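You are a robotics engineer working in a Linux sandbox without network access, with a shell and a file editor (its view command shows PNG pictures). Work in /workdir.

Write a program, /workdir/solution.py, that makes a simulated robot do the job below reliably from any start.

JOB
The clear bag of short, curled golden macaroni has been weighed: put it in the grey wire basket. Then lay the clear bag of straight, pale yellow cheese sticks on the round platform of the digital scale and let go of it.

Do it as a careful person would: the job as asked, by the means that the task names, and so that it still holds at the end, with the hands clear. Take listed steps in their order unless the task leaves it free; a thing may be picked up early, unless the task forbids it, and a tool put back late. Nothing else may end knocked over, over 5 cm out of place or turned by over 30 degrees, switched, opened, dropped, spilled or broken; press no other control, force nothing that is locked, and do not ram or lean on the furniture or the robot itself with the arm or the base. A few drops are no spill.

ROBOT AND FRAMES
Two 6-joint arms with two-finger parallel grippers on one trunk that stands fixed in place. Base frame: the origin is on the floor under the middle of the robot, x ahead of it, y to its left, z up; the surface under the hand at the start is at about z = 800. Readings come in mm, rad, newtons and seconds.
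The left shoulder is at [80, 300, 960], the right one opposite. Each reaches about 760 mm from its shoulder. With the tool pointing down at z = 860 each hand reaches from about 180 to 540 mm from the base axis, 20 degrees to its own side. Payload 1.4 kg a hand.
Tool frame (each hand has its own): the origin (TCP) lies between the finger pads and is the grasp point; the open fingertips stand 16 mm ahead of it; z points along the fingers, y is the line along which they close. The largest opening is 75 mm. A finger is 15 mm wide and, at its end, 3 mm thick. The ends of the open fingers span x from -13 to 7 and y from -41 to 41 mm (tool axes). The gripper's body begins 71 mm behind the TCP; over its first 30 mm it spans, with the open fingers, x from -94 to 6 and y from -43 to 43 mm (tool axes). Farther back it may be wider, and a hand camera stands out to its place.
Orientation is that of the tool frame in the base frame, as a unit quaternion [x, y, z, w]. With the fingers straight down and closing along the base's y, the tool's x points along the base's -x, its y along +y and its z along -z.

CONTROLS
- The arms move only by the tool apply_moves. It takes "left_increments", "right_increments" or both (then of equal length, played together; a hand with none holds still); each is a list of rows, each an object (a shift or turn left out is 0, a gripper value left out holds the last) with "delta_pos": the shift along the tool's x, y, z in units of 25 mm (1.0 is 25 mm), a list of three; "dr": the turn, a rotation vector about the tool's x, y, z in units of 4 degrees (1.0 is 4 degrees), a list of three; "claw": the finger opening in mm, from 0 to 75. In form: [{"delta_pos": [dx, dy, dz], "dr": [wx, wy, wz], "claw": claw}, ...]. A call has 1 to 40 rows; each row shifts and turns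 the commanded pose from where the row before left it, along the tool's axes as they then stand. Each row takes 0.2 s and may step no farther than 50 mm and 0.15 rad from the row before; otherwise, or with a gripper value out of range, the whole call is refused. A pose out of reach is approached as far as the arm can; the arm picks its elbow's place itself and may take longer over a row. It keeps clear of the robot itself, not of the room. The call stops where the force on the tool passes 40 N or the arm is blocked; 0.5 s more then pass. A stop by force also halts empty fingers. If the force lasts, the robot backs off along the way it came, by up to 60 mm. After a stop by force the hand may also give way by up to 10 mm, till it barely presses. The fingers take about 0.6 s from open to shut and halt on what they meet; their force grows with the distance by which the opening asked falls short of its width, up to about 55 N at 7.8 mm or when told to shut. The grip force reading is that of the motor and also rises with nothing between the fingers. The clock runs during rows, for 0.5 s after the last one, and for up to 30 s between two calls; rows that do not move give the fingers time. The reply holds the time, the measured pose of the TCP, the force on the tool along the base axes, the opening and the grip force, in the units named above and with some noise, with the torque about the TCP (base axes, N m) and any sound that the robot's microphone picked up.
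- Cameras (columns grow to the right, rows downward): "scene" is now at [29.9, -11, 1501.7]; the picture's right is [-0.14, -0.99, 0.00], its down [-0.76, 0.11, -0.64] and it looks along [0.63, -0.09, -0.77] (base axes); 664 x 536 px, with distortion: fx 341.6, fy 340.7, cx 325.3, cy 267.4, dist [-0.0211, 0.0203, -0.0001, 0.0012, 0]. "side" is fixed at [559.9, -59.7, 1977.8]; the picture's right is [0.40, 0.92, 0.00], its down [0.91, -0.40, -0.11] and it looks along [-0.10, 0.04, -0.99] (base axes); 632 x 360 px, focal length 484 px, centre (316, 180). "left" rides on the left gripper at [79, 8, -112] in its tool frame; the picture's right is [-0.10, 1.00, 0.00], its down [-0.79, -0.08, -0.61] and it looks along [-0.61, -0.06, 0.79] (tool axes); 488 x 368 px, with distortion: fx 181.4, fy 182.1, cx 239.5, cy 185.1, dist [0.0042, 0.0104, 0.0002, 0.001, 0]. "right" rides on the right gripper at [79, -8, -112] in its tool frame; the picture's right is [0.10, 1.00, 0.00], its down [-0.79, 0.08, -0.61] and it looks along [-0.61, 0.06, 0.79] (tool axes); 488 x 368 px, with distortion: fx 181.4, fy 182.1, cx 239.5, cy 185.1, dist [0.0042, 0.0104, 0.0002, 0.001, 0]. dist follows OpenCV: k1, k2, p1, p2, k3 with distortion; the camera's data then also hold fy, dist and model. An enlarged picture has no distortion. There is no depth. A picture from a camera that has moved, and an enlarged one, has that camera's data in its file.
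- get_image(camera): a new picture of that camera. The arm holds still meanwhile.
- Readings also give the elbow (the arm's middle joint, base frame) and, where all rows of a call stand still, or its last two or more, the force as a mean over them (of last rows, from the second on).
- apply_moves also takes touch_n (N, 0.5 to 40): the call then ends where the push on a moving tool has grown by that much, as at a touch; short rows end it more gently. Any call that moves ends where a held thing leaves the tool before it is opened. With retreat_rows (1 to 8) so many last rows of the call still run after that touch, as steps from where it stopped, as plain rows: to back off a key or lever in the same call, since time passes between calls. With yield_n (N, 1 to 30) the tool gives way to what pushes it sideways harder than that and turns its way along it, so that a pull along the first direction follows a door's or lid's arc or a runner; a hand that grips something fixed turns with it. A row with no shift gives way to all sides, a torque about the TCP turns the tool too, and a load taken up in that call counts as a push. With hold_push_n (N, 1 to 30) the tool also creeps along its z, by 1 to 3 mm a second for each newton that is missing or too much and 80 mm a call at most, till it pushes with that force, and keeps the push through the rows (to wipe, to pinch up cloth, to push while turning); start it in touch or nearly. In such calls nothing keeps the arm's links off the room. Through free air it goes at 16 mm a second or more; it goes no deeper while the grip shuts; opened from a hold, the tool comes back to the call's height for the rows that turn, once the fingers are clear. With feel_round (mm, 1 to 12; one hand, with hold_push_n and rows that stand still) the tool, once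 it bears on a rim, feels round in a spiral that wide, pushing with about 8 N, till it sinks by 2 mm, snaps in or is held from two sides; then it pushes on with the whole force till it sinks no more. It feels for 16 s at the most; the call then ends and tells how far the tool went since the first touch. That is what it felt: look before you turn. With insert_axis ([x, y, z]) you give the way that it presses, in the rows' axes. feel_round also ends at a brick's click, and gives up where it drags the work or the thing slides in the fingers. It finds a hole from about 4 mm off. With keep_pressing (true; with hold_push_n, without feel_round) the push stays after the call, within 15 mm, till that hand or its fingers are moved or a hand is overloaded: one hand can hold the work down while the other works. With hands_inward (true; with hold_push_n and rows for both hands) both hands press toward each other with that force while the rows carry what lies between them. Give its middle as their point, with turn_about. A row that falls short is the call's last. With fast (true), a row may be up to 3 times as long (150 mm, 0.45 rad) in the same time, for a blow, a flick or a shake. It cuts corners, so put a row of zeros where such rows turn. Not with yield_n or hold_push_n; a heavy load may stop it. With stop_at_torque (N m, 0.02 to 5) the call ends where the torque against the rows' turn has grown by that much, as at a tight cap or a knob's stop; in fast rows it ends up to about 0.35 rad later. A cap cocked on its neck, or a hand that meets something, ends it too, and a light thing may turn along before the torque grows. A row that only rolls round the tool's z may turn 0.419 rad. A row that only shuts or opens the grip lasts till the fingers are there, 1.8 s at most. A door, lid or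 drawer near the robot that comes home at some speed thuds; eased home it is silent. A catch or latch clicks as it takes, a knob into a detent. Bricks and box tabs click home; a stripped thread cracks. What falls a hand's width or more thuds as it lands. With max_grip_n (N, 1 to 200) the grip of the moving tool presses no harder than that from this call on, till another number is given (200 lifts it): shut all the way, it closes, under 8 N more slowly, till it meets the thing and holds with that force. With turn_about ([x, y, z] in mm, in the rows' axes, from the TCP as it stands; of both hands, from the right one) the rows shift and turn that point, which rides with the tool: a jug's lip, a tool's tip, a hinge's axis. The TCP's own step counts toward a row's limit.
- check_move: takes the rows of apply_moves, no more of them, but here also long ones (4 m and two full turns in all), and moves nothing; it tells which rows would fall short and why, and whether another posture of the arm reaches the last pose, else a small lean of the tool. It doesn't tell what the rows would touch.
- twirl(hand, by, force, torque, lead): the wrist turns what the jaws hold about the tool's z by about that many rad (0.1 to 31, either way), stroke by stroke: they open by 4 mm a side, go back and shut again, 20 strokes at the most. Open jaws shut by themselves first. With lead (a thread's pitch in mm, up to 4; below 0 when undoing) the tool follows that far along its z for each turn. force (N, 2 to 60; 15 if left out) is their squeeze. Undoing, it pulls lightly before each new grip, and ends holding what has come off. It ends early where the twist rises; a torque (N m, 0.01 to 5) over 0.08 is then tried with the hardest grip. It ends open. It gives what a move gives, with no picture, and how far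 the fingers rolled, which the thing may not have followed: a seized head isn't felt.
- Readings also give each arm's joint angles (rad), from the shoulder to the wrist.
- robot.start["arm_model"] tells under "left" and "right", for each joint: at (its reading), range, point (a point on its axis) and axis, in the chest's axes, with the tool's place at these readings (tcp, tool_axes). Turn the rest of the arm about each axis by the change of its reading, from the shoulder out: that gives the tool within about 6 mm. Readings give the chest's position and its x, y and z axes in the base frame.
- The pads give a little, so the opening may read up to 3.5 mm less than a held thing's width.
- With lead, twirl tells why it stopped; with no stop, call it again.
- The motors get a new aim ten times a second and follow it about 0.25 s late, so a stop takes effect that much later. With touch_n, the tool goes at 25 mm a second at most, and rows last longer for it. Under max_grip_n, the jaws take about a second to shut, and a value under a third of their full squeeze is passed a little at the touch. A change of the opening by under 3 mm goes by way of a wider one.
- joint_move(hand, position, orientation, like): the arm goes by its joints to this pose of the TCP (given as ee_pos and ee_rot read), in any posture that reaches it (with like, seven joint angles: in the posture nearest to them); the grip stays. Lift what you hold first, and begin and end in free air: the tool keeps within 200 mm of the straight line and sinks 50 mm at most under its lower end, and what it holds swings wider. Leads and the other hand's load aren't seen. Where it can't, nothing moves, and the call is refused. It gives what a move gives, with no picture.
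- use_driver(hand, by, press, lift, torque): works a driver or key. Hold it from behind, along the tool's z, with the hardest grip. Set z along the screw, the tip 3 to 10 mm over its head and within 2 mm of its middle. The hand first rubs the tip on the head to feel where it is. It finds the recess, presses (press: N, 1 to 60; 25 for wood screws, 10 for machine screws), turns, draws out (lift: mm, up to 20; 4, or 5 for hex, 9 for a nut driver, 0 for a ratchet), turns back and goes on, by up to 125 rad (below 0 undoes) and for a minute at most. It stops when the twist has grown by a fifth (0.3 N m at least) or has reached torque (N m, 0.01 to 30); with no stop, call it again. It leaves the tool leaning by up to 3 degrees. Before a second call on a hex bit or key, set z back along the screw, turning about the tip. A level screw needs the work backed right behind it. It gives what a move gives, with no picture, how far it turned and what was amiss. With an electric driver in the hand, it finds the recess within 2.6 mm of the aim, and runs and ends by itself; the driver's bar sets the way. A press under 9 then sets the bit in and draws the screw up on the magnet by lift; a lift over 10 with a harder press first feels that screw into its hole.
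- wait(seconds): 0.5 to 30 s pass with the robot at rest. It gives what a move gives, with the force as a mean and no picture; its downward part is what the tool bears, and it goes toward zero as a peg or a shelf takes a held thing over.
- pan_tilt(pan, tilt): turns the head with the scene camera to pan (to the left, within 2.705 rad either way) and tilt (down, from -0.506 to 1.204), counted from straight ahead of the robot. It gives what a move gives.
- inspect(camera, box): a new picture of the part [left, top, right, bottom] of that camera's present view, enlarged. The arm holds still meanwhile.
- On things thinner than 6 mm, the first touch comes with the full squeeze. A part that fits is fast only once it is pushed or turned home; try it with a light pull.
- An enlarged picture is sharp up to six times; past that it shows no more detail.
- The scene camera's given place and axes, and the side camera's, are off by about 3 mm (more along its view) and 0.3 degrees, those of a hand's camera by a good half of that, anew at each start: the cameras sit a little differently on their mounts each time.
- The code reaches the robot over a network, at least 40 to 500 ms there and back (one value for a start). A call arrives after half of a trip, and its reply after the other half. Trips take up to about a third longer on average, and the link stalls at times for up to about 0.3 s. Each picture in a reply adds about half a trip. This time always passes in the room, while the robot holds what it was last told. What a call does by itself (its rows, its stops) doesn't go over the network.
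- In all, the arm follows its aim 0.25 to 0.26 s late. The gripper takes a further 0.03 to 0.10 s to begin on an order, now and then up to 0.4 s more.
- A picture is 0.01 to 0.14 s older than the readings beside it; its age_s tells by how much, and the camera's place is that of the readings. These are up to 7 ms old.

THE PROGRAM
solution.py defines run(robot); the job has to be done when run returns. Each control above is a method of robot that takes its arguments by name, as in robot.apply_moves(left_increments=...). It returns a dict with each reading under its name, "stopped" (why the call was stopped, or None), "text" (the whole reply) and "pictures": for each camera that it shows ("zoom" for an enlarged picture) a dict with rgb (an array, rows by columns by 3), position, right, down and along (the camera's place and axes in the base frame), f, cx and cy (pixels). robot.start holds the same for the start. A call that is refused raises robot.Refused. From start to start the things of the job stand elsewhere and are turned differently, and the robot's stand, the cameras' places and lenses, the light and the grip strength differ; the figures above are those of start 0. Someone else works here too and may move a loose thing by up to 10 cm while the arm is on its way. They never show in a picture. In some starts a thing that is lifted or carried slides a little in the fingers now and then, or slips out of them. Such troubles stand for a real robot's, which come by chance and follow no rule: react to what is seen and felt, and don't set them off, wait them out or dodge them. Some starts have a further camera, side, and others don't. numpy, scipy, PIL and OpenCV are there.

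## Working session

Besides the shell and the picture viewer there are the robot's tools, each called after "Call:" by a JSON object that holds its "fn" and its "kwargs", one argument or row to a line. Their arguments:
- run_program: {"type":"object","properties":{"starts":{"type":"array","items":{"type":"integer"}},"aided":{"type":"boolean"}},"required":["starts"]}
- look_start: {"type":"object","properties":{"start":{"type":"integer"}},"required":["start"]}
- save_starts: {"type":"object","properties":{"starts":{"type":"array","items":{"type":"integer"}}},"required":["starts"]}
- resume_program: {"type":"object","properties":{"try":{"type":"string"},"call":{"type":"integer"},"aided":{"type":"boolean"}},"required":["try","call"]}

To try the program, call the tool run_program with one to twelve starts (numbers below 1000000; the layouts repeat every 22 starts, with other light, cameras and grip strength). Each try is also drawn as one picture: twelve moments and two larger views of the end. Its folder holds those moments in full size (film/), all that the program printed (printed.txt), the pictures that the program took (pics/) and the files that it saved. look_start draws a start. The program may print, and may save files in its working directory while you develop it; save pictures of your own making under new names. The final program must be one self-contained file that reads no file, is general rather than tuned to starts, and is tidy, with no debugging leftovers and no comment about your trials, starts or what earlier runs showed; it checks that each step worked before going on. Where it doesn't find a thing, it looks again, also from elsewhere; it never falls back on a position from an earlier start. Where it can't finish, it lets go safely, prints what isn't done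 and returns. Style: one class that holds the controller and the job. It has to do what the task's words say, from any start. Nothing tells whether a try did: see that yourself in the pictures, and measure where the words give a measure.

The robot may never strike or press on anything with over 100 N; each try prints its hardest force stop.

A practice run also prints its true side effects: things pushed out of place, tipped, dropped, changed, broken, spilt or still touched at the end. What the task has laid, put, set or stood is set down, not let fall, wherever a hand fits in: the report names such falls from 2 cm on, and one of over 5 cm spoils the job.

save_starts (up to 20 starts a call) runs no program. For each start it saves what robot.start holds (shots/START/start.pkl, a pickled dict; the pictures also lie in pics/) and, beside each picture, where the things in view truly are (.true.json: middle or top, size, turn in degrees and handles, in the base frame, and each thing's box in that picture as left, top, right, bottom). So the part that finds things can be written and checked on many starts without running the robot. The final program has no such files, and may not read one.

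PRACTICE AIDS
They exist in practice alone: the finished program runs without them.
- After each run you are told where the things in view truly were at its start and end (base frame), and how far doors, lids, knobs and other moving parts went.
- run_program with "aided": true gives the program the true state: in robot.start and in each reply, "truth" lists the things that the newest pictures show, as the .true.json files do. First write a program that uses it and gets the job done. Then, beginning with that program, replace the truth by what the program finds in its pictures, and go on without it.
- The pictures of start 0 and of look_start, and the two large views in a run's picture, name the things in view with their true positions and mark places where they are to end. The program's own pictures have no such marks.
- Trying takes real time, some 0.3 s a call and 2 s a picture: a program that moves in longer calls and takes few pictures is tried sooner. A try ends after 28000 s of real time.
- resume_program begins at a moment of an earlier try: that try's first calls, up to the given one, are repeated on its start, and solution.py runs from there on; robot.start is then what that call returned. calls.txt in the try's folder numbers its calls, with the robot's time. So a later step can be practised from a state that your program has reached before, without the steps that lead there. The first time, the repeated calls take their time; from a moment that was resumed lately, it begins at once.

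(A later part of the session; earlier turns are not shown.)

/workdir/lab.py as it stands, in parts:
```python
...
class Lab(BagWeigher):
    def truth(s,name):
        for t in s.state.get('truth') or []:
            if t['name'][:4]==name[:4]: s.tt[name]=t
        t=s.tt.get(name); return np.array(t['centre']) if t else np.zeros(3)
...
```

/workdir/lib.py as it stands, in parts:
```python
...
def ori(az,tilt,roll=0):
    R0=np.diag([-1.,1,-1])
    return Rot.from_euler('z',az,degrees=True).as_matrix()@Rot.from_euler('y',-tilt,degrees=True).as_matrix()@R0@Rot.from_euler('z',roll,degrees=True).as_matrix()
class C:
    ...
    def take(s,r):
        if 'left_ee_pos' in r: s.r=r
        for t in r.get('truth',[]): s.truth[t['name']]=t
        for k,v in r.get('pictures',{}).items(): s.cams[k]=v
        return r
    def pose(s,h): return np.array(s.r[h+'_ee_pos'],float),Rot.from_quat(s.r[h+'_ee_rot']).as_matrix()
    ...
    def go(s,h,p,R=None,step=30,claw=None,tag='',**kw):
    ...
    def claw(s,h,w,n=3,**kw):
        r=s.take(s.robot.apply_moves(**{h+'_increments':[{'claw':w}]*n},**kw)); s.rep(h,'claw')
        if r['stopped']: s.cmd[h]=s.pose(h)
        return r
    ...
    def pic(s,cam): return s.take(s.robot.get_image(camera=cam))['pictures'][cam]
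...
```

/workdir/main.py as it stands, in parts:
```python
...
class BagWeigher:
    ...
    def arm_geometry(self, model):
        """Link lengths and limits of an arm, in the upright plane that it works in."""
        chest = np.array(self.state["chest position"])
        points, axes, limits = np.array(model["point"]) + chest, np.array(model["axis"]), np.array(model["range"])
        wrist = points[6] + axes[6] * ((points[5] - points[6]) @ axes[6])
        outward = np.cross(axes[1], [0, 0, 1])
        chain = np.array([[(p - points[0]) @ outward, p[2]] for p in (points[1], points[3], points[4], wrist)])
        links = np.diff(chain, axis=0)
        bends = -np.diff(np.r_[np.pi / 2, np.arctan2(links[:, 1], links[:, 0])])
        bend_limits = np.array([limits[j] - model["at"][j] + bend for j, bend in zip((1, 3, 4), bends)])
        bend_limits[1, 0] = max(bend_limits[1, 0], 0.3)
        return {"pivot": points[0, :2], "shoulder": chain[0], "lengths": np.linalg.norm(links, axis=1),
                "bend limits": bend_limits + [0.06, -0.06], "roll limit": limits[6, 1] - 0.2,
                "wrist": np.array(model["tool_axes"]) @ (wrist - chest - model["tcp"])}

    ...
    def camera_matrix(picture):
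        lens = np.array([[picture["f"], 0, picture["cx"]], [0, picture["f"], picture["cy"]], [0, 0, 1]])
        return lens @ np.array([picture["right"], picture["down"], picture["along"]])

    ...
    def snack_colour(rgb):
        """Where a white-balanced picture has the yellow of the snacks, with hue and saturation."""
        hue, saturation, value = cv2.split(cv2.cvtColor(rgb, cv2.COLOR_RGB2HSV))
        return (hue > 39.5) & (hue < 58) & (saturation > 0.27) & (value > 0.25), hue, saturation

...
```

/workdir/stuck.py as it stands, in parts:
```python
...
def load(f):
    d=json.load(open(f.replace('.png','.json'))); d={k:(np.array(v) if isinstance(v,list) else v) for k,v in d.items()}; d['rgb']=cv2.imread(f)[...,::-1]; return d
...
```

```bash
cd /workdir && cat > sb.py <<'EOF'
import pickle,glob,json,sys,numpy as np,cv2,os
from PIL import Image
from main import BagWeigher as B
pairs=[]
for f in sorted(glob.glob('runs/*/log.pkl')):
    try: L=pickle.load(open(f,'rb'))
    except Exception: continue
    S=[e for e in L if 'stays_behind' in e['tag']]
    for a,b in zip(S[::2],S[1::2]): pairs.append((f.split('/')[1]+':%d'%a['n'],a['pic'],b['pic']))
for d in sorted(glob.glob('runs/02[3-9]_*')+glob.glob('runs/03*_*')):
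    if os.path.exists(d+'/log.pkl'): continue
    P=[]
    for j in sorted(glob.glob(d+'/pics/*_left.json')+glob.glob(d+'/pics/*_right.json')):
        n=int(os.path.basename(j)[:3])
        if n==0: continue
        p={k:np.array(v) if isinstance(v,list) else v for k,v in json.load(open(j)).items()}; p['rgb']=np.array(Image.open(j[:-4]+'png').convert('RGB')); P.append((n,p))
    for (n,a),(m,b) in zip(P,P[1:]):
        if m-n==2 and b['position'][2]>a['position'][2]: pairs.append((d.split('/')[1]+':%d'%n,a,b))
pickle.dump(pairs,open('/tmp/pairs.pkl','wb')); print(len(pairs))
EOF
python sb.py
cat > sb2.py <<'EOF'
import pickle,numpy as np,cv2
from PIL import Image
from main import BagWeigher as B
pairs=pickle.load(open('/tmp/pairs.pkl','rb'))
def tips(p):
    # tool axes from the camera's axes
    C=np.array([p['right'],p['down'],p['along']])
    best=None
    s=1
    A=np.array([[0.10*s,1,0],[-0.79,0.08*s,-0.61],[-0.61,0.06*s,0.79]])
    A0=np.array([[0,1,0],[-0.79,0,-0.61],[-0.61,0,0.79]])
    R=C.T@A0
    return p['position']+R@(np.array([0,0,16])-[79,0,-112])
def view(p):
    u,v,d=B.camera_matrix(p)@(tips(p)-p['position'])
    rgb=p['rgb'].astype(np.float32)
    pale=rgb[(rgb.min(2)>0.7*rgb.max(2))&(rgb.sum(2)>np.median(rgb.sum(2)))]
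    y=B.snack_colour(rgb/np.median(pale,axis=0))[0]
    y=cv2.morphologyEx(y.astype(np.uint8),cv2.MORPH_OPEN,np.ones((3,3),np.uint8))>0
    r,c=np.indices(y.shape)
    return y,np.hypot(c-u/d,r-v/d)*d/p['f']
R=[]
for n,a,b in pairs:
    (ya,da),(yb,db)=view(a),view(b)
    ma=ya&(da<90); z=tips(a)[2]
    Ha,Hb=[B.camera_matrix(p)@np.column_stack([[1,0,0],[0,1,0],np.array([0,0,z])-p['position']]) for p in(a,b)]
    w=cv2.warpPerspective(ma.astype(np.uint8),Hb@np.linalg.inv(Ha),ma.shape[::-1],flags=cv2.INTER_NEAREST)>0
    mb=yb&(db<110)
    iou=lambda p,q:(p&q).sum()/max(1,(p|q).sum())
    R.append((iou(ma,mb)-iou(w,mb),n,iou(ma,mb),iou(w,mb),mb.sum()/max(1,ma.sum()),w.sum()/max(1,ma.sum()),tips(b)[2]-z,ma.sum(),a,b))
R.sort(key=lambda r:-r[0])
for r in R[:16]+R[-3:]: print('%.2f %s clingIoU %.2f restIoU %.2f area ratio %.2f expected %.2f rise %.0f n %d'%r[:8])
print('rise',np.percentile([r[6] for r in R],[0,10,50,90,100]))
T=[]
for r in R[:12]:
    im=np.hstack([r[8]['rgb'][20:270,110:370],r[9]['rgb'][20:270,110:370]]).copy(); cv2.putText(im,r[1]+' %.2f'%r[0],(5,15),0,0.5,(255,0,0),1); T.append(im)
Image.fromarray(np.vstack([np.hstack(T[i:i+3]) for i in range(0,12,3)])).save('/tmp/a.png')
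EOF
python sb2.py
```

```text
119
0.10 023_start114:44 clingIoU 0.59 restIoU 0.49 area ratio 1.02 expected 0.76 rise 27 n 9161
0.03 018_start19:53 clingIoU 0.38 restIoU 0.35 area ratio 0.98 expected 0.99 rise 0 n 5270
0.02 018_start19:47 clingIoU 0.39 restIoU 0.36 area ratio 0.96 expected 0.96 rise -0 n 5401
0.01 018_start19:59 clingIoU 0.40 restIoU 0.38 area ratio 0.96 expected 0.98 rise -0 n 5243
-0.01 018_start19:41 clingIoU 0.37 restIoU 0.38 area ratio 0.94 expected 0.93 rise -0 n 5620
-0.04 018_start21:31 clingIoU 0.57 restIoU 0.61 area ratio 0.93 expected 0.68 rise 33 n 10886
-0.05 023_start111:41 clingIoU 0.43 restIoU 0.48 area ratio 1.17 expected 0.97 rise 22 n 9285
-0.07 018_start15:65 clingIoU 0.24 restIoU 0.31 area ratio 0.96 expected 0.75 rise 39 n 8649
-0.07 023_start112:77 clingIoU 0.51 restIoU 0.58 area ratio 1.31 expected 0.81 rise 23 n 3849
-0.09 022_start52:35 clingIoU 0.55 restIoU 0.64 area ratio 1.01 expected 0.79 rise 26 n 11245
-0.09 018_start21:64 clingIoU 0.42 restIoU 0.51 area ratio 1.48 expected 1.00 rise 23 n 5761
-0.10 023_start121:80 clingIoU 0.59 restIoU 0.69 area ratio 1.03 expected 0.85 rise 21 n 9138
-0.11 018_start34:31 clingIoU 0.20 restIoU 0.31 area ratio 1.95 expected 0.91 rise 23 n 4218
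-0.11 018_start5:38 clingIoU 0.31 restIoU 0.43 area ratio 1.15 expected 0.72 rise 39 n 6448
-0.11 019_start44:35 clingIoU 0.48 restIoU 0.59 area ratio 1.13 expected 0.79 rise 26 n 8577
-0.12 018_start16:37 clingIoU 0.44 restIoU 0.56 area ratio 1.05 expected 0.93 rise 18 n 5721
-0.46 018_start14:67 clingIoU 0.40 restIoU 0.85 area ratio 0.94 expected 0.87 rise 29 n 3390
-0.47 022_start62:93 clingIoU 0.11 restIoU 0.59 area ratio 1.51 expected 1.16 rise 30 n 2857
-0.57 018_start32:55 clingIoU 0.15 restIoU 0.73 area ratio 1.08 expected 0.87 rise 32 n 1823
rise [-0.222084  20.2131118 25.640469  38.0617498 43.360745 ]
```

View /tmp/a.png

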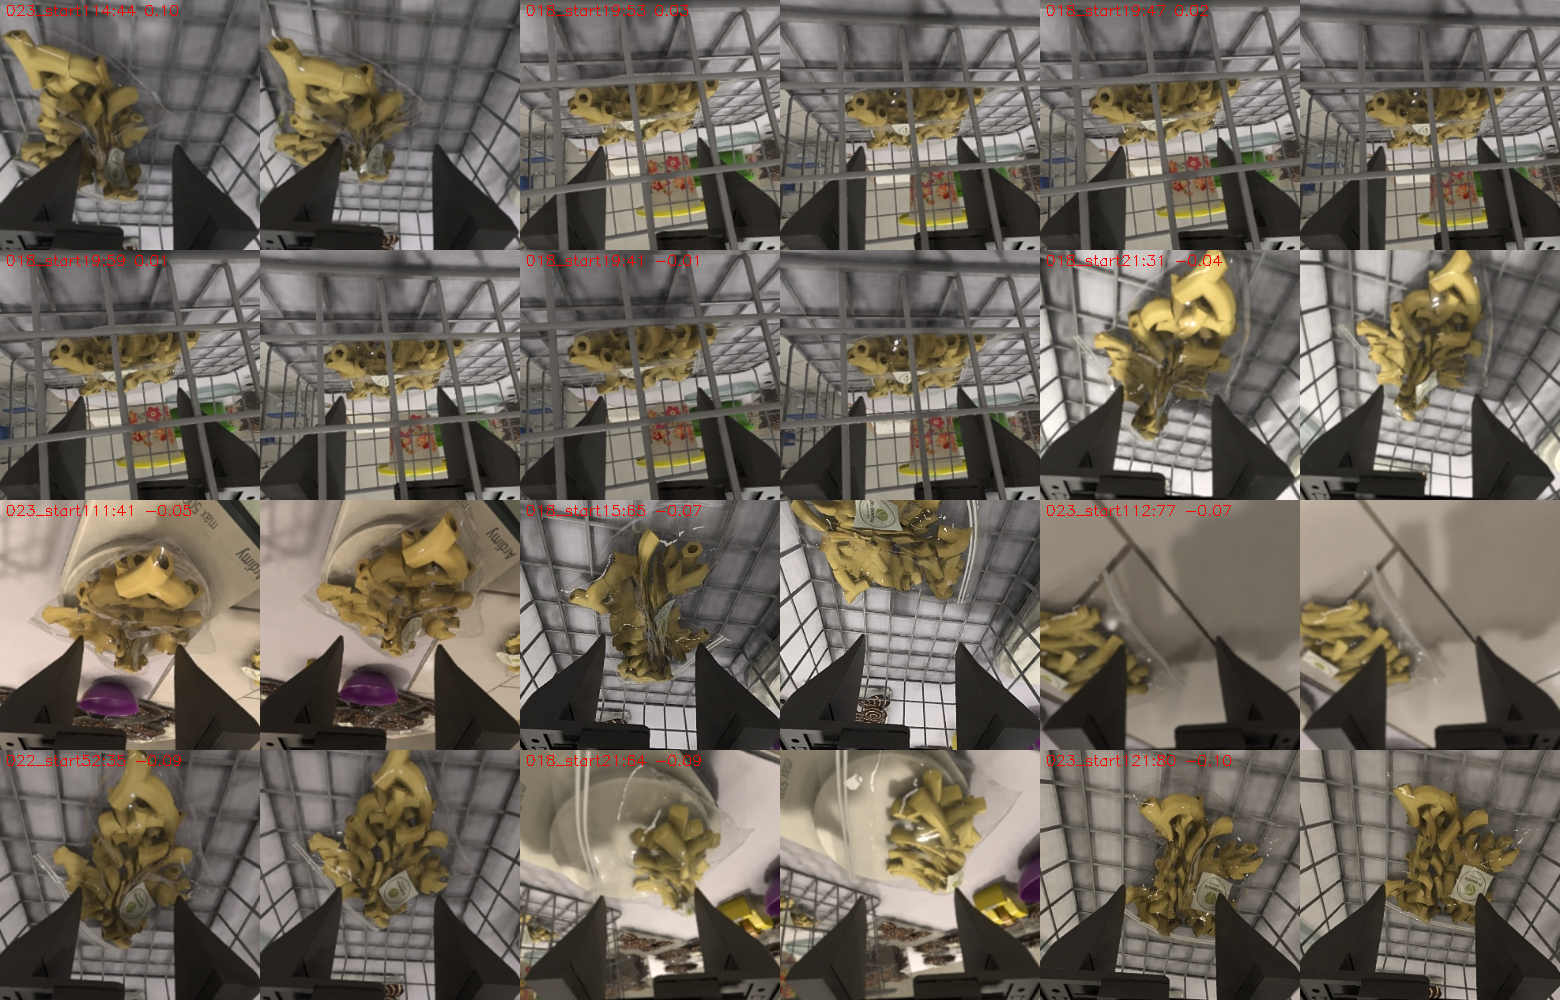

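```bash
cd /workdir && cat > e7.py <<'EOF'
MODE='rise'
def run(robot):
    c=C(robot); h='right'
    def m(tag):
        c.pic(h); t=c.truth[[k for k in c.truth if k.startswith('maca')][0]]; print('   BAG',tag,t['centre'],min(k[2] for k in t['corners']),t['top_z'])
    p,R=c.pose(h); print(p,R,'arm_model' in robot.start)
    az=np.degrees(np.arctan2(-R[0,1],R[1,1])); tilt=np.degrees(np.arccos(-R[2,2])); print(az,tilt)
    m('open')
    for dz in(35,70,105):
        c.go(h,p+[0,0,dz],ori(az,tilt),step=10); m('up%d'%dz)
    robot.inspect(camera=h,box=[120,60,330,230])
    c.go(h,p,ori(az,tilt),step=6); m('down')
    c.claw(h,37.5,n=2,max_grip_n=32); m('half'); c.claw(h,75,n=2,max_grip_n=32); m('open')
    for dz in(35,70):
        c.go(h,p+[0,0,dz],ori(az,tilt),step=10); m('up%d'%dz)
EOF
cat lib.py e7.py > solution.py
```

```text
(no output)
```

Call:
{"fn": "resume_program", "kwargs": {
  "try": "023_start114",
  "call": 35,
  "aided": true
}}

```text
start 114: the program ran to its end; ended at 73 s after 18 calls; force stops 0; side effects: macaroni snack bag was let fall 4 cm into its place; picture: runs/024_start114/film.png
truly, at the start (base frame, mm): macaroni snack bag middle [515.0, 9.0, 851.0], turned -90.0 degrees; delivery basket middle [460.0, -230.0, 875.0], turned 0.0 degrees; cheese stick bag middle [503.0, 233.0, 813.0], turned 52.0 degrees; round scale platform middle [500.0, 0.0, 831.0], turned -90.0 degrees; tare key middle [400.0, -42.0, 826.0], slid to -0.0 (shut 0.0, open 2.0); power key middle [400.0, -19.0, 826.0], slid to -0.0 (shut 0.0, open 2.0); digital scale middle [470.0, 0.0, 814.0], turned -90.0 degrees; spiral cracker middle [661.0, -215.0, 816.0], turned -80.0 degrees; spiral cracker middle [683.0, -212.0, 823.0], turned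 29.0 degrees; see-through lid middle [613.0, -441.0, 806.0], turned -42.0 degrees; spiral cracker middle [708.0, -261.0, 816.0], turned -5.0 degrees; spiral cracker middle [712.0, -235.0, 821.0], turned -20.0 degrees; spiral cracker middle [712.0, -211.0, 816.0], turned 10.0 degrees; spiral cracker middle [736.0, -229.0, 827.0], turned 5.0 degrees; zip bag bundle middle [747.0, -259.0, 806.0], turned -91.0 degrees; spiral cracker middle [755.0, -226.0, 821.0], turned -70.0 degrees
truly, at the end (base frame, mm): macaroni snack bag middle [437.0, -250.0, 817.0]; delivery basket middle [460.0, -230.0, 875.0], turned 0.0 degrees; cheese stick bag middle [503.0, 233.0, 813.0], turned 52.0 degrees; round scale platform middle [502.0, 0.0, 831.0], turned -93.0 degrees; tare key middle [401.0, -42.0, 826.0], slid to -0.0 (shut 0.0, open 2.0); spiral cracker middle [661.0, -215.0, 816.0], turned -80.0 degrees; power key middle [401.0, -19.0, 826.0], slid to -0.0 (shut 0.0, open 2.0); digital scale middle [471.0, 0.0, 814.0], turned -90.0 degrees; spiral cracker middle [683.0, -212.0, 823.0], turned 29.0 degrees; spiral cracker middle [708.0, -261.0, 816.0], turned -5.0 degrees; spiral cracker middle [712.0, -235.0, 821.0], turned -20.0 degrees; spiral cracker middle [712.0, -211.0, 816.0], turned 10.0 degrees; see-through lid middle [613.0, -441.0, 806.0], turned -42.0 degrees; spiral cracker middle [736.0, -229.0, 827.0], turned 5.0 degrees; zip bag bundle middle [747.0, -259.0, 806.0], turned -91.0 degrees; spiral cracker middle [755.0, -226.0, 821.0], turned -70.0 degrees
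truly, parts that move: tare key slides from 0 (shut) to 2 (open) mm: -0 at the start, -0 to -0 on the way, -0 at the end; power key slides from 0 (shut) to 2 (open) mm: -0 at the start, -0 to -0 on the way, -0 at the end; tape roll turns from 0 (shut) to 360 (open) degrees: 0 at the start, 0 to 0 on the way, 0 at the end
[ 455.3 -219.4  832.5] [[-1.   0.1 -0. ]
 [ 0.1  1.   0. ]
 [ 0.   0.  -1. ]] True
-3.7846364381894984 0.4133520678003825
   BAG open [458.0, -247.0, 820.0] 811.0 846.0
[57.8]  right p[ 453.5 -219.7  858.5] err[-1.8 -0.3 -9. ] rot[0.  1.  0.1] F[ 1.   0.3 -3.3] gap 74.5 gf 0.1 []
   BAG up35 [456.0, -251.0, 837.0] 807.0 883.0
[59.3]  right p[ 453.9 -220.4  894.7] err[-1.4 -1.  -7.8] rot[0.  1.1 0. ] F[ 5.1  0.9 -1.5] gap 74.5 gf 0.0 []
   BAG up70 [439.0, -248.0, 819.0] 809.0 844.0
[60.7]  right p[ 454.  -219.6  930.7] err[-1.3 -0.2 -6.8] rot[0.  1.  0.1] F[-0.3 -1.1 -2.1] gap 74.5 gf 0.1 []
   BAG up105 [439.0, -251.0, 818.0] 810.0 839.0
[65.1]  right p[ 459.3 -218.4  842.2] err[4.  1.  9.7] rot[ 0.3 -0.9  0.1] F[ 0.2 -0.7  2.2] gap 74.5 gf 0.1 []
   BAG down [439.0, -251.0, 818.0] 810.0 839.0
[68.0] claw right p[ 458.7 -221.6  838.1] err[ 3.4 -2.2  5.6] rot[-0.6 -0.9  0.1] F[1.9 0.4 1.7] gap 37.2 gf 1.2 []
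   BAG half [439.0, -241.0, 818.0] 810.0 839.0
[69.7] claw right p[ 458.6 -221.1  838. ] err[ 3.3 -1.7  5.5] rot[-0.4 -0.8  0.1] F[1.7 0.6 1.2] gap 75.1 gf 0.1 []
   BAG open [439.0, -248.0, 818.0] 811.0 837.0
[71.2]  right p[ 453.9 -222.5  860.2] err[-1.4 -3.1 -7.3] rot[-0.7  0.4 -0. ] F[ 0.8  0.3 -2. ] gap 75.1 gf 0.1 []
   BAG up35 [437.0, -250.0, 817.0] 809.0 837.0
[72.6]  right p[ 455.2 -221.7  896. ] err[-0.1 -2.3 -6.5] rot[-0.7  0.5  0.1] F[-3.8 -0.3 -4. ] gap 75.1 gf 0.0 []
   BAG up70 [437.0, -250.0, 817.0] 809.0 837.0
```

```bash
cd /workdir && cat > cling.py <<'EOF'
import re,glob,numpy as np
def nums(s): return [float(x) for x in re.findall(r'-?\d+\.?\d*',s)]
tot=0
for f in sorted(glob.glob('runs/*/detail.txt')):
    T={};opened=None;last=''
    for l in open(f):
        m=re.match(r'(\d+) \[(\d+)\] (\S+) (\w) p\[(.*?)\].*gap (\S+)',l)
        if m:
            gap=float(m[6]); last=m[3]; n=m[1]
            if gap>70 and 'set_grip' in last and any(k in last for k in('release','deliver','set_down','let_go','lay')): opened=(n,None,np.array(nums(m[5]))); tot+=1
            elif 'pick' in last or gap<70: opened=None
            continue
        m=re.match(r'\s+T (maca|chee) \[(.*?)\]',l)
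        if m:
            c=np.array(nums(m[2]))
            if opened and n!=opened[0] and m[1] in T and c[2]>T[m[1]][2]+8: print(f,'opened at',opened[0],'call',n,last,m[1],T[m[1]],c)
            T[m[1]]=c
print(tot)
EOF
python cling.py
```

```text
runs/008_start10/detail.txt opened at 30 call 31 let_go/rise maca [ 627. -149.  819.] [ 625. -149. 1014.]
runs/008_start3/detail.txt opened at 30 call 31 let_go/rise maca [ 519. -206.  823.] [ 523. -206. 1018.]
runs/018_start34/detail.txt opened at 30 call 32 stays_behind/slide maca [ 605. -252.  828.] [ 600. -254.  846.]
178
```

```bash
cd /workdir && for r in 008_start10 008_start3 018_start34; do echo == $r; grep -n "" runs/$r/detail.txt | awk -F: '{print}' | grep -B12 -A14 -E "^[0-9]+:30 \[" | cut -c1-170; done
```

```text
== 008_start10
43:    > best_frame (array([ 560., -175.,    0.]), 0.5)
44:    > place_has_moved False
45:23 [40] g/touch_down r p[ 598.7 -172.5  847.8] e[-1.3  2.4 -1.2] ori[-1. 22.  0.] F[3 1 2] gap 2.3 gf 27.4   
46:      T maca [ 612. -175.  828.]  lowcorner 808 top 865
47:24 [41] g/touch_down r p[ 599.4 -171.5  843.1] e[-1.3  4.6  1.1] ori[-1. 22.  0.] F[-2  0  1] gap 2.3 gf 27.2   
48:25 [42] g/touch_down r p[ 599.6 -170.8  837. ] e[-1.4  7.   2. ] ori[-1. 22.  0.] F[7 2 4] gap 2.8 gf 28.9   
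49:      T maca [ 613. -174.  822.]  lowcorner 809 top 853
50:26 [43] g/touch_down r p[ 600.6 -170.8  835.4] e[-0.6  9.   7.4] ori[-1. 22.  0.] F[3 2 3] gap 2.8 gf 27.5   
51:27 [44] g/touch_down r p[ 600.9 -170.7  833.1] e[ 0.  11.2 12.1] ori[-1.  21.9  0. ] F[6 4 4] gap 2.8 gf 28.3   
52:28 [45] g/touch_down r p[ 601.2 -171.5  831.8] e[ 0.8 12.5 17.8] ori[-1.  21.7  0. ] F[4 3 6] gap 2.8 gf 28.3   
53:    > touch_down True
54:29 [46] deliver/let_go r p[ 601.  -169.8  835.9] e[ 1.   5.1 10.1] ori[-1. 22.  0.] F[-16  -4   0] gap 2.8 gf 27.5   
55:30 [48] let_go/set_grip r p[ 602.1 -174.6  834.2] e[2.1 0.3 8.4] ori[-1. 22.  0.] F[2 0 2] gap 74.6 gf 0.0   
56:      T maca [ 627. -149.  819.]  lowcorner 808 top 844
57:31 [52] let_go/rise r p[ 598.6 -175.5 1025.7] e[ -1.4  -0.6 -11.3] ori[-1. 42.  0.] F[-3  0 -2] gap 74.9 gf 0.4   
58:      T maca [ 625. -149. 1014.]  lowcorner 990 top 1037
59:32 [56] park/travel r p[ 301.1 -419.6 1033.6] e[ 1.1  0.4 -3.4] ori[-20.  10.   0.] F[0 1 0] gap 74.9 gf 0.1   
60:      T maca [ 330. -397. 1014.]  lowcorner 973 top 1060
61:33 inspect survey/look
62:    > best_frame (array([602.,  54.,   0.]), 0.89)
63:    > best_frame (array([ 561., -175.,    0.]), 0.58)
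64:    > find_bags [{'middle': array([ 483.4, -478.9]), 'area': np.int64(1596), 'hue': 44.7, 'support': 800.0}, {'middle': array([543.3, 242.8]), 'area': np.int64(7056), 
65:    > in_place False
66:    > plan_descent [ 600.  -174.9 1037.    -1.    42.     0. ] [ 600.  -174.9  821.    -1.    22.     0. ] room 32
67:    > plan_descent None
68:    > plan_descent [ 483.4 -478.9  930.   -22.9    6.     0. ] [ 483.4 -478.9  816.   -22.9    0.     0. ] room 64
69:34 [59] pick_up/set_grip r p[ 301.4 -419.3 1033.6] e[ 1.4  0.7 -3.4] ori[-20.  10.   0.] F[3 0 0] gap 74.9 gf 0.0   
== 008_start3
45:    > place_has_moved False
46:23 [38] g/touch_down r p[ 505.2 -182.5  853.8] e[-0.8 -0.5  4.8] ori[-0.2  0.   0. ] F[6 2 2] gap 4.7 gf 32.7   
47:      T maca [ 516. -183.  836.]  lowcorner 806 top 872
48:24 [39] g/touch_down r p[ 506.7 -182.4  849.6] e[ 0.3 -0.7  7.6] ori[-0.2 -0.2  0. ] F[0 0 1] gap 4.7 gf 32.2   
49:25 [40] g/touch_down r p[ 504.7 -182.9  841.2] e[-1.3 -1.3  6.2] ori[-0.2 -0.5  0. ] F[-8 -1  1] gap 4.7 gf 32.0   
50:      T maca [ 517. -182.  826.]  lowcorner 806 top 853
51:26 [41] g/touch_down r p[ 505.2 -183.2  838.1] e[-1.5 -2.1 10.1] ori[-0.2 -0.3  0. ] F[ 0 -1  2] gap 4.7 gf 32.9   
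52:27 [42] g/touch_down r p[ 504.5 -183.2  832.8] e[-2.6 -2.7 11.8] ori[-0.2 -0.2  0. ] F[3 1 4] gap 4.7 gf 32.7   
53:      T maca [ 517. -183.  820.]  lowcorner 806 top 846
54:28 [43] g/touch_down r p[ 503.8 -182.8  829.8] e[-4.  -2.9 15.8] ori[-0.2  0.   0. ] F[6 1 6] gap 4.9 gf 32.2   
55:    > touch_down True
56:29 [44] deliver/let_go r p[ 503.6 -183.5  831.3] e[-2.4 -1.5  7.5] ori[-0.2  0.   0. ] F[2 0 3] gap 4.9 gf 31.9   
57:30 [46] let_go/set_grip r p[ 502.5 -182.8  833.1] e[-3.5 -0.8  9.3] ori[-0.2  0.   0. ] F[-4 -1  0] gap 74.9 gf 0.1   
58:      T maca [ 519. -206.  823.]  lowcorner 820 top 845
59:31 [51] let_go/rise r p[ 505.2 -182.7 1029.8] e[-0.8 -0.7 -7.2] ori[-0.2 22.   0. ] F[5 1 2] gap 74.9 gf 0.0   
60:      T maca [ 523. -206. 1018.]  lowcorner 994 top 1055
61:32 [54] park/travel r p[ 301.3 -421.6 1037.6] e[ 1.3 -1.6  0.6] ori[-20.  10.   0.] F[3 0 1] gap 74.9 gf 0.0   
62:      T maca [ 481. -214.  819.]  lowcorner 810 top 841
63:33 inspect survey/look
64:    > best_frame (array([549.,  48.,   0.]), 0.89)
65:    > best_frame (array([ 505., -182.,    0.]), 0.5)
66:    > find_bags [{'middle': array([ 475.4, -218.7]), 'area': np.int64(6848), 'hue': 45.8, 'support': 805.0}, {'middle': array([508.7, 339.3]), 'area': np.int64(7736), 
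67:    > in_place True
68:34 inspect survey/look
69:    > best_frame (array([549.,  48.,   0.]), 0.89)
70:    > best_frame (array([ 505., -182.,    0.]), 0.51)
71:    > find_bags [{'middle': array([ 475.4, -218.7]), 'area': np.int64(6872), 'hue': 45.8, 'support': 805.0}, {'middle': array([508.8, 339.4]), 'area': np.int64(7748), 
== 018_start34
46:    > place_has_moved False
47:23 [40] g/touch_down r p[ 598.6 -219.9  849.9] e[-0.9  1.2  0.9] ori[ 1.5 20.   0. ] F[7 3 2] gap 2.7 gf 29.2   
48:      T maca [ 606. -225.  831.]  lowcorner 808 top 882
49:24 [41] g/touch_down r p[ 598.9 -220.4  843.9] e[-1.1  1.4  1.9] ori[ 1.5 19.9  0. ] F[-10  -1   0] gap 2.7 gf 29.3   
50:25 [42] g/touch_down r p[ 600.9 -219.9  839.3] e[0.6 2.2 4.3] ori[ 1.5 19.9  0. ] F[-3  1  1] gap 2.6 gf 28.8   
51:      T maca [ 607. -225.  825.]  lowcorner 806 top 877
52:26 [43] g/touch_down r p[ 601.5 -219.4  835.7] e[1.9 3.4 7.7] ori[ 1.5 19.7  0. ] F[4 1 2] gap 2.7 gf 29.6   
53:27 [44] g/touch_down r p[ 601.2 -219.6  832.4] e[ 2.6  4.  11.4] ori[ 1.5 19.4  0. ] F[7 3 5] gap 2.8 gf 30.4   
54:28 [45] g/touch_down r p[ 600.6 -219.9  831.8] e[ 2.8  4.5 17.8] ori[ 1.5 19.2  0. ] F[-10  -1   4] gap 2.8 gf 29.5   
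55:    > touch_down True
56:29 [47] release/slide r p[ 600.4 -219.4  847.7] e[0.9 1.7 3.9] ori[ 1.5 20.   0. ] F[-8 -1 -1] gap 2.8 gf 29.3   
57:      T maca [ 606. -225.  833.]  lowcorner 806 top 893
58:30 [49] release/set_grip r p[ 599.8 -218.2  845.9] e[0.3 2.9 2.1] ori[ 1.5 20.   0. ] F[-3 -1 -1] gap 74.9 gf 0.1   
59:      T maca [ 605. -252.  828.]  lowcorner 806 top 883
60:31 get_image stays_behind/hand_view
61:32 [50] stays_behind/slide r p[ 596.4 -218.8  866.4] e[ -3.1   2.3 -12.4] ori[ 1.5 21.9  0. ] F[15  2  0] gap 74.9 gf 0.1   
62:      T maca [ 600. -254.  846.]  lowcorner 806 top 911
63:33 get_image stays_behind/hand_view
64:      T maca [ 594. -261.  825.]  lowcorner 809 top 867
65:    > stays_behind True
66:34 [55] release/slide r p[ 599.9 -221.2 1040.8] e[ 0.4 -0.1  3.8] ori[ 1.5 38.   0. ] F[-9 -2 -4] gap 74.9 gf 0.0   
67:      T maca [ 591. -256.  819.]  lowcorner 807 top 849
68:35 [58] park/travel r p[ 301.5 -420.3 1036.4] e[ 1.5 -0.3 -0.6] ori[-20.  10.   0.] F[ 4 -2  2] gap 74.9 gf 0.0   
69:36 inspect survey/look
70:    > best_frame (array([602.,   8.,   0.]), 0.89)
71:    > best_frame (array([ 560., -221.,    0.]), 0.47)
72:    > find_bags [{'middle': array([ 588.3, -248.4]), 'area': np.int64(7412), 'support': 805.0, 'hue': 45.2, 'flap': array([-0.8, -0.5])}, {'middle': array([705.1, 290.
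```

```bash
cd /workdir && cat > e7.py <<'EOF'
def run(robot):
    c=C(robot); h='right'
    def m(tag):
        c.pic(h); t=c.truth[[k for k in c.truth if k.startswith('maca')][0]]; print('   BAG',tag,t['centre'],min(k[2] for k in t['corners']),t['top_z'],'hand',c.pose(h)[0])
    c.rep=lambda *a:None
    p,R=c.pose(h)
    az=np.degrees(np.arctan2(-R[0,1],R[1,1])); tilt=np.degrees(np.arccos(-R[2,2]))
    m('open')
    c.go(h,p+[0,0,30],ori(az,tilt),step=10); m('up30')
    def rows(R_,tag,**k):
        c.take(robot.apply_moves(right_increments=R_,**k)); m(tag+' '+str(c.r['stopped']))
    s=lambda v:{'delta_pos':(np.array(v)/25).tolist()}
    for MODE in MODES:
        if MODE=='y': rows([s([0,10,0])]+[s([0,-20,0]),s([0,20,0])]*3+[s([0,-10,0])],'shake y')
        if MODE=='x': rows([s([10,0,0])]+[s([-20,0,0]),s([20,0,0])]*3+[s([-10,0,0])],'shake x')
        if MODE=='z': rows([s([0,0,15]),s([0,0,-15])]*4,'shake z')
        if MODE=='roll': rows([{'dr':[0,0,a]} for a in(4,-4,-4,4,4,-4,-4,4)],'roll')
        if MODE=='jaws': rows([{'claw':a} for a in(45,45,75,75,45,45,75,75)],'jaws')
    c.go(h,p+[0,0,65],ori(az,tilt+2),step=10); m('up65')
MODES=['y','x','z','roll','jaws']
EOF
cat lib.py e7.py > solution.py
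```

```text
(no output)
```

Call:
{"fn": "resume_program", "kwargs": {
  "try": "008_start10",
  "call": 30,
  "aided": true
}}

```text
start 10: the program ran to its end; ended at 65 s after 15 calls; force stops 0; side effects: macaroni snack bag was let fall 3 cm into its place; picture: runs/025_start10/film.png
truly, at the start (base frame, mm): macaroni snack bag middle [615.0, 59.0, 851.0], turned -90.0 degrees; delivery basket middle [560.0, -180.0, 875.0], turned 0.0 degrees; cheese stick bag middle [567.0, 238.0, 813.0], turned -92.0 degrees; round scale platform middle [600.0, 50.0, 831.0], turned -90.0 degrees; power key middle [500.0, 31.0, 826.0], slid to -0.0 (shut 0.0, open 2.0); digital scale middle [570.0, 50.0, 814.0], turned -90.0 degrees; tare key middle [500.0, 8.0, 826.0], slid to -0.0 (shut 0.0, open 2.0); round flowered jar middle [619.0, -568.0, 886.0], turned 110.0 degrees; see-through lid middle [713.0, -391.0, 806.0], turned -42.0 degrees; bucket lid middle [622.0, -572.0, 981.0], turned -90.0 degrees
truly, at the end (base frame, mm): macaroni snack bag middle [620.0, -145.0, 853.0]; delivery basket middle [560.0, -180.0, 875.0], turned 0.0 degrees; cheese stick bag middle [567.0, 238.0, 813.0], turned -92.0 degrees; round scale platform middle [601.0, 51.0, 831.0], turned -91.0 degrees; spiral cracker middle [761.0, -165.0, 816.0], turned -80.0 degrees; spiral cracker middle [783.0, -162.0, 823.0], turned 29.0 degrees; tare key middle [500.0, 8.0, 826.0], slid to -0.0 (shut 0.0, open 2.0); spiral cracker middle [808.0, -211.0, 816.0], turned -5.0 degrees; spiral cracker middle [812.0, -185.0, 821.0], turned -20.0 degrees; spiral cracker middle [812.0, -161.0, 816.0], turned 10.0 degrees; power key middle [500.0, 31.0, 826.0], slid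 to -0.0 (shut 0.0, open 2.0); digital scale middle [570.0, 50.0, 814.0], turned -90.0 degrees; spiral cracker middle [836.0, -179.0, 827.0], turned 5.0 degrees; see-through lid middle [713.0, -391.0, 806.0], turned -42.0 degrees; cracker crumb middle [795.0, -326.0, 803.0], turned -90.0 degrees; zip bag bundle middle [847.0, -209.0, 806.0], turned -91.0 degrees
truly, parts that move: power key slides from 0 (shut) to 2 (open) mm: -0 at the start, -0 to -0 on the way, -0 at the end; tare key slides from 0 (shut) to 2 (open) mm: -0 at the start, -0 to -0 on the way, -0 at the end; tape roll turns from 0 (shut) to 360 (open) degrees: 0 at the start, 0 to 0 on the way, 0 at the end
   BAG open [627.0, -149.0, 818.0] 809.0 844.0 hand [ 602.1 -174.8  834.6]
   BAG up30 [624.0, -150.0, 841.0] 818.0 872.0 hand [ 600.  -176.9  858.3]
   BAG shake y None [619.0, -146.0, 832.0] 806.0 869.0 hand [ 596.8 -173.8  849.3]
   BAG shake x None [624.0, -146.0, 846.0] 813.0 886.0 hand [ 600.5 -173.9  860.5]
   BAG shake z None [618.0, -148.0, 824.0] 810.0 849.0 hand [ 597.  -175.1  843.8]
   BAG roll None [618.0, -146.0, 830.0] 808.0 859.0 hand [ 599.3 -174.3  853.5]
   BAG jaws None [620.0, -146.0, 833.0] 808.0 863.0 hand [ 599.5 -174.2  854.8]
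   BAG up65 [620.0, -145.0, 853.0] 812.0 889.0 hand [ 598.5 -174.4  878.6]
```

Call:
{"fn": "resume_program", "kwargs": {
  "try": "008_start3",
  "call": 30,
  "aided": true
}}

```text
start 3: the program ran to its end; ended at 63 s after 15 calls; force stops 0; side effects: none; picture: runs/026_start3/film.png
truly, at the start (base frame, mm): macaroni snack bag middle [565.0, 59.0, 851.0], turned -90.0 degrees; delivery basket middle [510.0, -180.0, 875.0], turned 0.0 degrees; cheese stick bag middle [502.0, 362.0, 813.0], turned 42.0 degrees; round scale platform middle [550.0, 50.0, 831.0], turned -90.0 degrees; round flowered jar middle [569.0, -568.0, 886.0], turned 110.0 degrees; bucket lid middle [572.0, -572.0, 981.0], turned -90.0 degrees; power key middle [450.0, 31.0, 826.0], slid to -0.0 (shut 0.0, open 2.0); digital scale middle [520.0, 50.0, 814.0], turned -90.0 degrees; see-through lid middle [663.0, -391.0, 806.0], turned -42.0 degrees; tare key middle [450.0, 8.0, 826.0], slid to -0.0 (shut 0.0, open 2.0); spiral cracker middle [771.0, -347.0, 878.0], turned -118.0 degrees; spiral cracker middle [778.0, -375.0, 870.0], turned -113.0 degrees; snack label middle [765.0, 147.0, 809.0], turned -80.0 degrees; spiral cracker middle [784.0, -362.0, 899.0], turned -104.0 degrees; spiral cracker middle [789.0, -399.0, 893.0], turned 24.0 degrees; spiral cracker middle [787.0, -373.0, 844.0], turned 129.0 degrees
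truly, at the end (base frame, mm): macaroni snack bag middle [510.0, -200.0, 817.0]; delivery basket middle [510.0, -180.0, 875.0], turned 0.0 degrees; cheese stick bag middle [502.0, 362.0, 813.0], turned 42.0 degrees; round scale platform middle [549.0, 50.0, 831.0], turned -89.0 degrees; tare key middle [450.0, 8.0, 826.0], slid to -0.0 (shut 0.0, open 2.0); spiral cracker middle [711.0, -165.0, 816.0], turned -80.0 degrees; power key middle [450.0, 31.0, 826.0], slid to -0.0 (shut 0.0, open 2.0); spiral cracker middle [733.0, -162.0, 823.0], turned 29.0 degrees; digital scale middle [520.0, 50.0, 814.0], turned -90.0 degrees; spiral cracker middle [758.0, -211.0, 816.0], turned -5.0 degrees; spiral cracker middle [762.0, -185.0, 821.0], turned -20.0 degrees; spiral cracker middle [762.0, -161.0, 816.0], turned 10.0 degrees; see-through lid middle [663.0, -391.0, 806.0], turned -42.0 degrees; spiral cracker middle [786.0, -179.0, 827.0], turned 5.0 degrees; zip bag bundle middle [797.0, -209.0, 806.0], turned -91.0 degrees; spiral cracker middle [805.0, -176.0, 821.0], turned -70.0 degrees
truly, parts that move: power key slides from 0 (shut) to 2 (open) mm: -0 at the start, -0 to -0 on the way, -0 at the end; tare key slides from 0 (shut) to 2 (open) mm: -0 at the start, -0 to -0 on the way, -0 at the end; tape roll turns from 0 (shut) to 360 (open) degrees: 0 at the start, 0 to 0 on the way, 0 at the end
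   BAG open [519.0, -206.0, 823.0] 820.0 845.0 hand [ 502.6 -182.8  833.1]
   BAG up30 [518.0, -205.0, 830.0] 814.0 855.0 hand [ 503.1 -182.8  845.1]
   BAG shake y None [518.0, -204.0, 832.0] 813.0 857.0 hand [ 503.3 -181.9  847.9]
   BAG shake x None [516.0, -202.0, 836.0] 808.0 878.0 hand [ 505.9 -182.5  857.7]
   BAG shake z None [511.0, -206.0, 818.0] 809.0 839.0 hand [ 502.3 -183.6  849.9]
   BAG roll None [511.0, -206.0, 818.0] 809.0 839.0 hand [ 504.1 -182.   851.8]
   BAG jaws None [510.0, -200.0, 817.0] 810.0 838.0 hand [ 503.8 -182.2  854.4]
   BAG up65 [510.0, -200.0, 817.0] 810.0 838.0 hand [ 502.  -181.9  879.8]
```

```bash
cd /workdir && ls runs/ | sed -n '/^008/,/^016/p' | tr '\n' ' '; ls e*.py; python - <<'EOF'
from PIL import Image
import numpy as np,glob
fs=sorted(glob.glob('runs/025_start10/pics/*_right.png'))[-8:]
print(fs)
a=[np.array(Image.open(f).convert('RGB').crop((170,70,400,250)).resize((460,360),Image.BICUBIC)) for f in fs]
Image.fromarray(np.vstack([np.hstack(a[:3]),np.hstack(a[-3:])])).save('/tmp/a.png')
EOF
```

```text
008_start0 008_start10 008_start12 008_start18 008_start26 008_start3 009_start10 010_start10 011_start10 012_start10 013_start10 014_start10 015_start10 016_start10 e1.py
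e2.py
e3.py
e4.py
e5.py
e6.py
e7.py
endur.py
['runs/025_start10/pics/040_right.png', 'runs/025_start10/pics/042_right.png', 'runs/025_start10/pics/044_right.png', 'runs/025_start10/pics/047_right.png', 'runs/025_start10/pics/049_right.png', 'runs/025_start10/pics/051_right.png', 'runs/025_start10/pics/054_right.png', 'runs/025_start10/pics/057_right.png']
```

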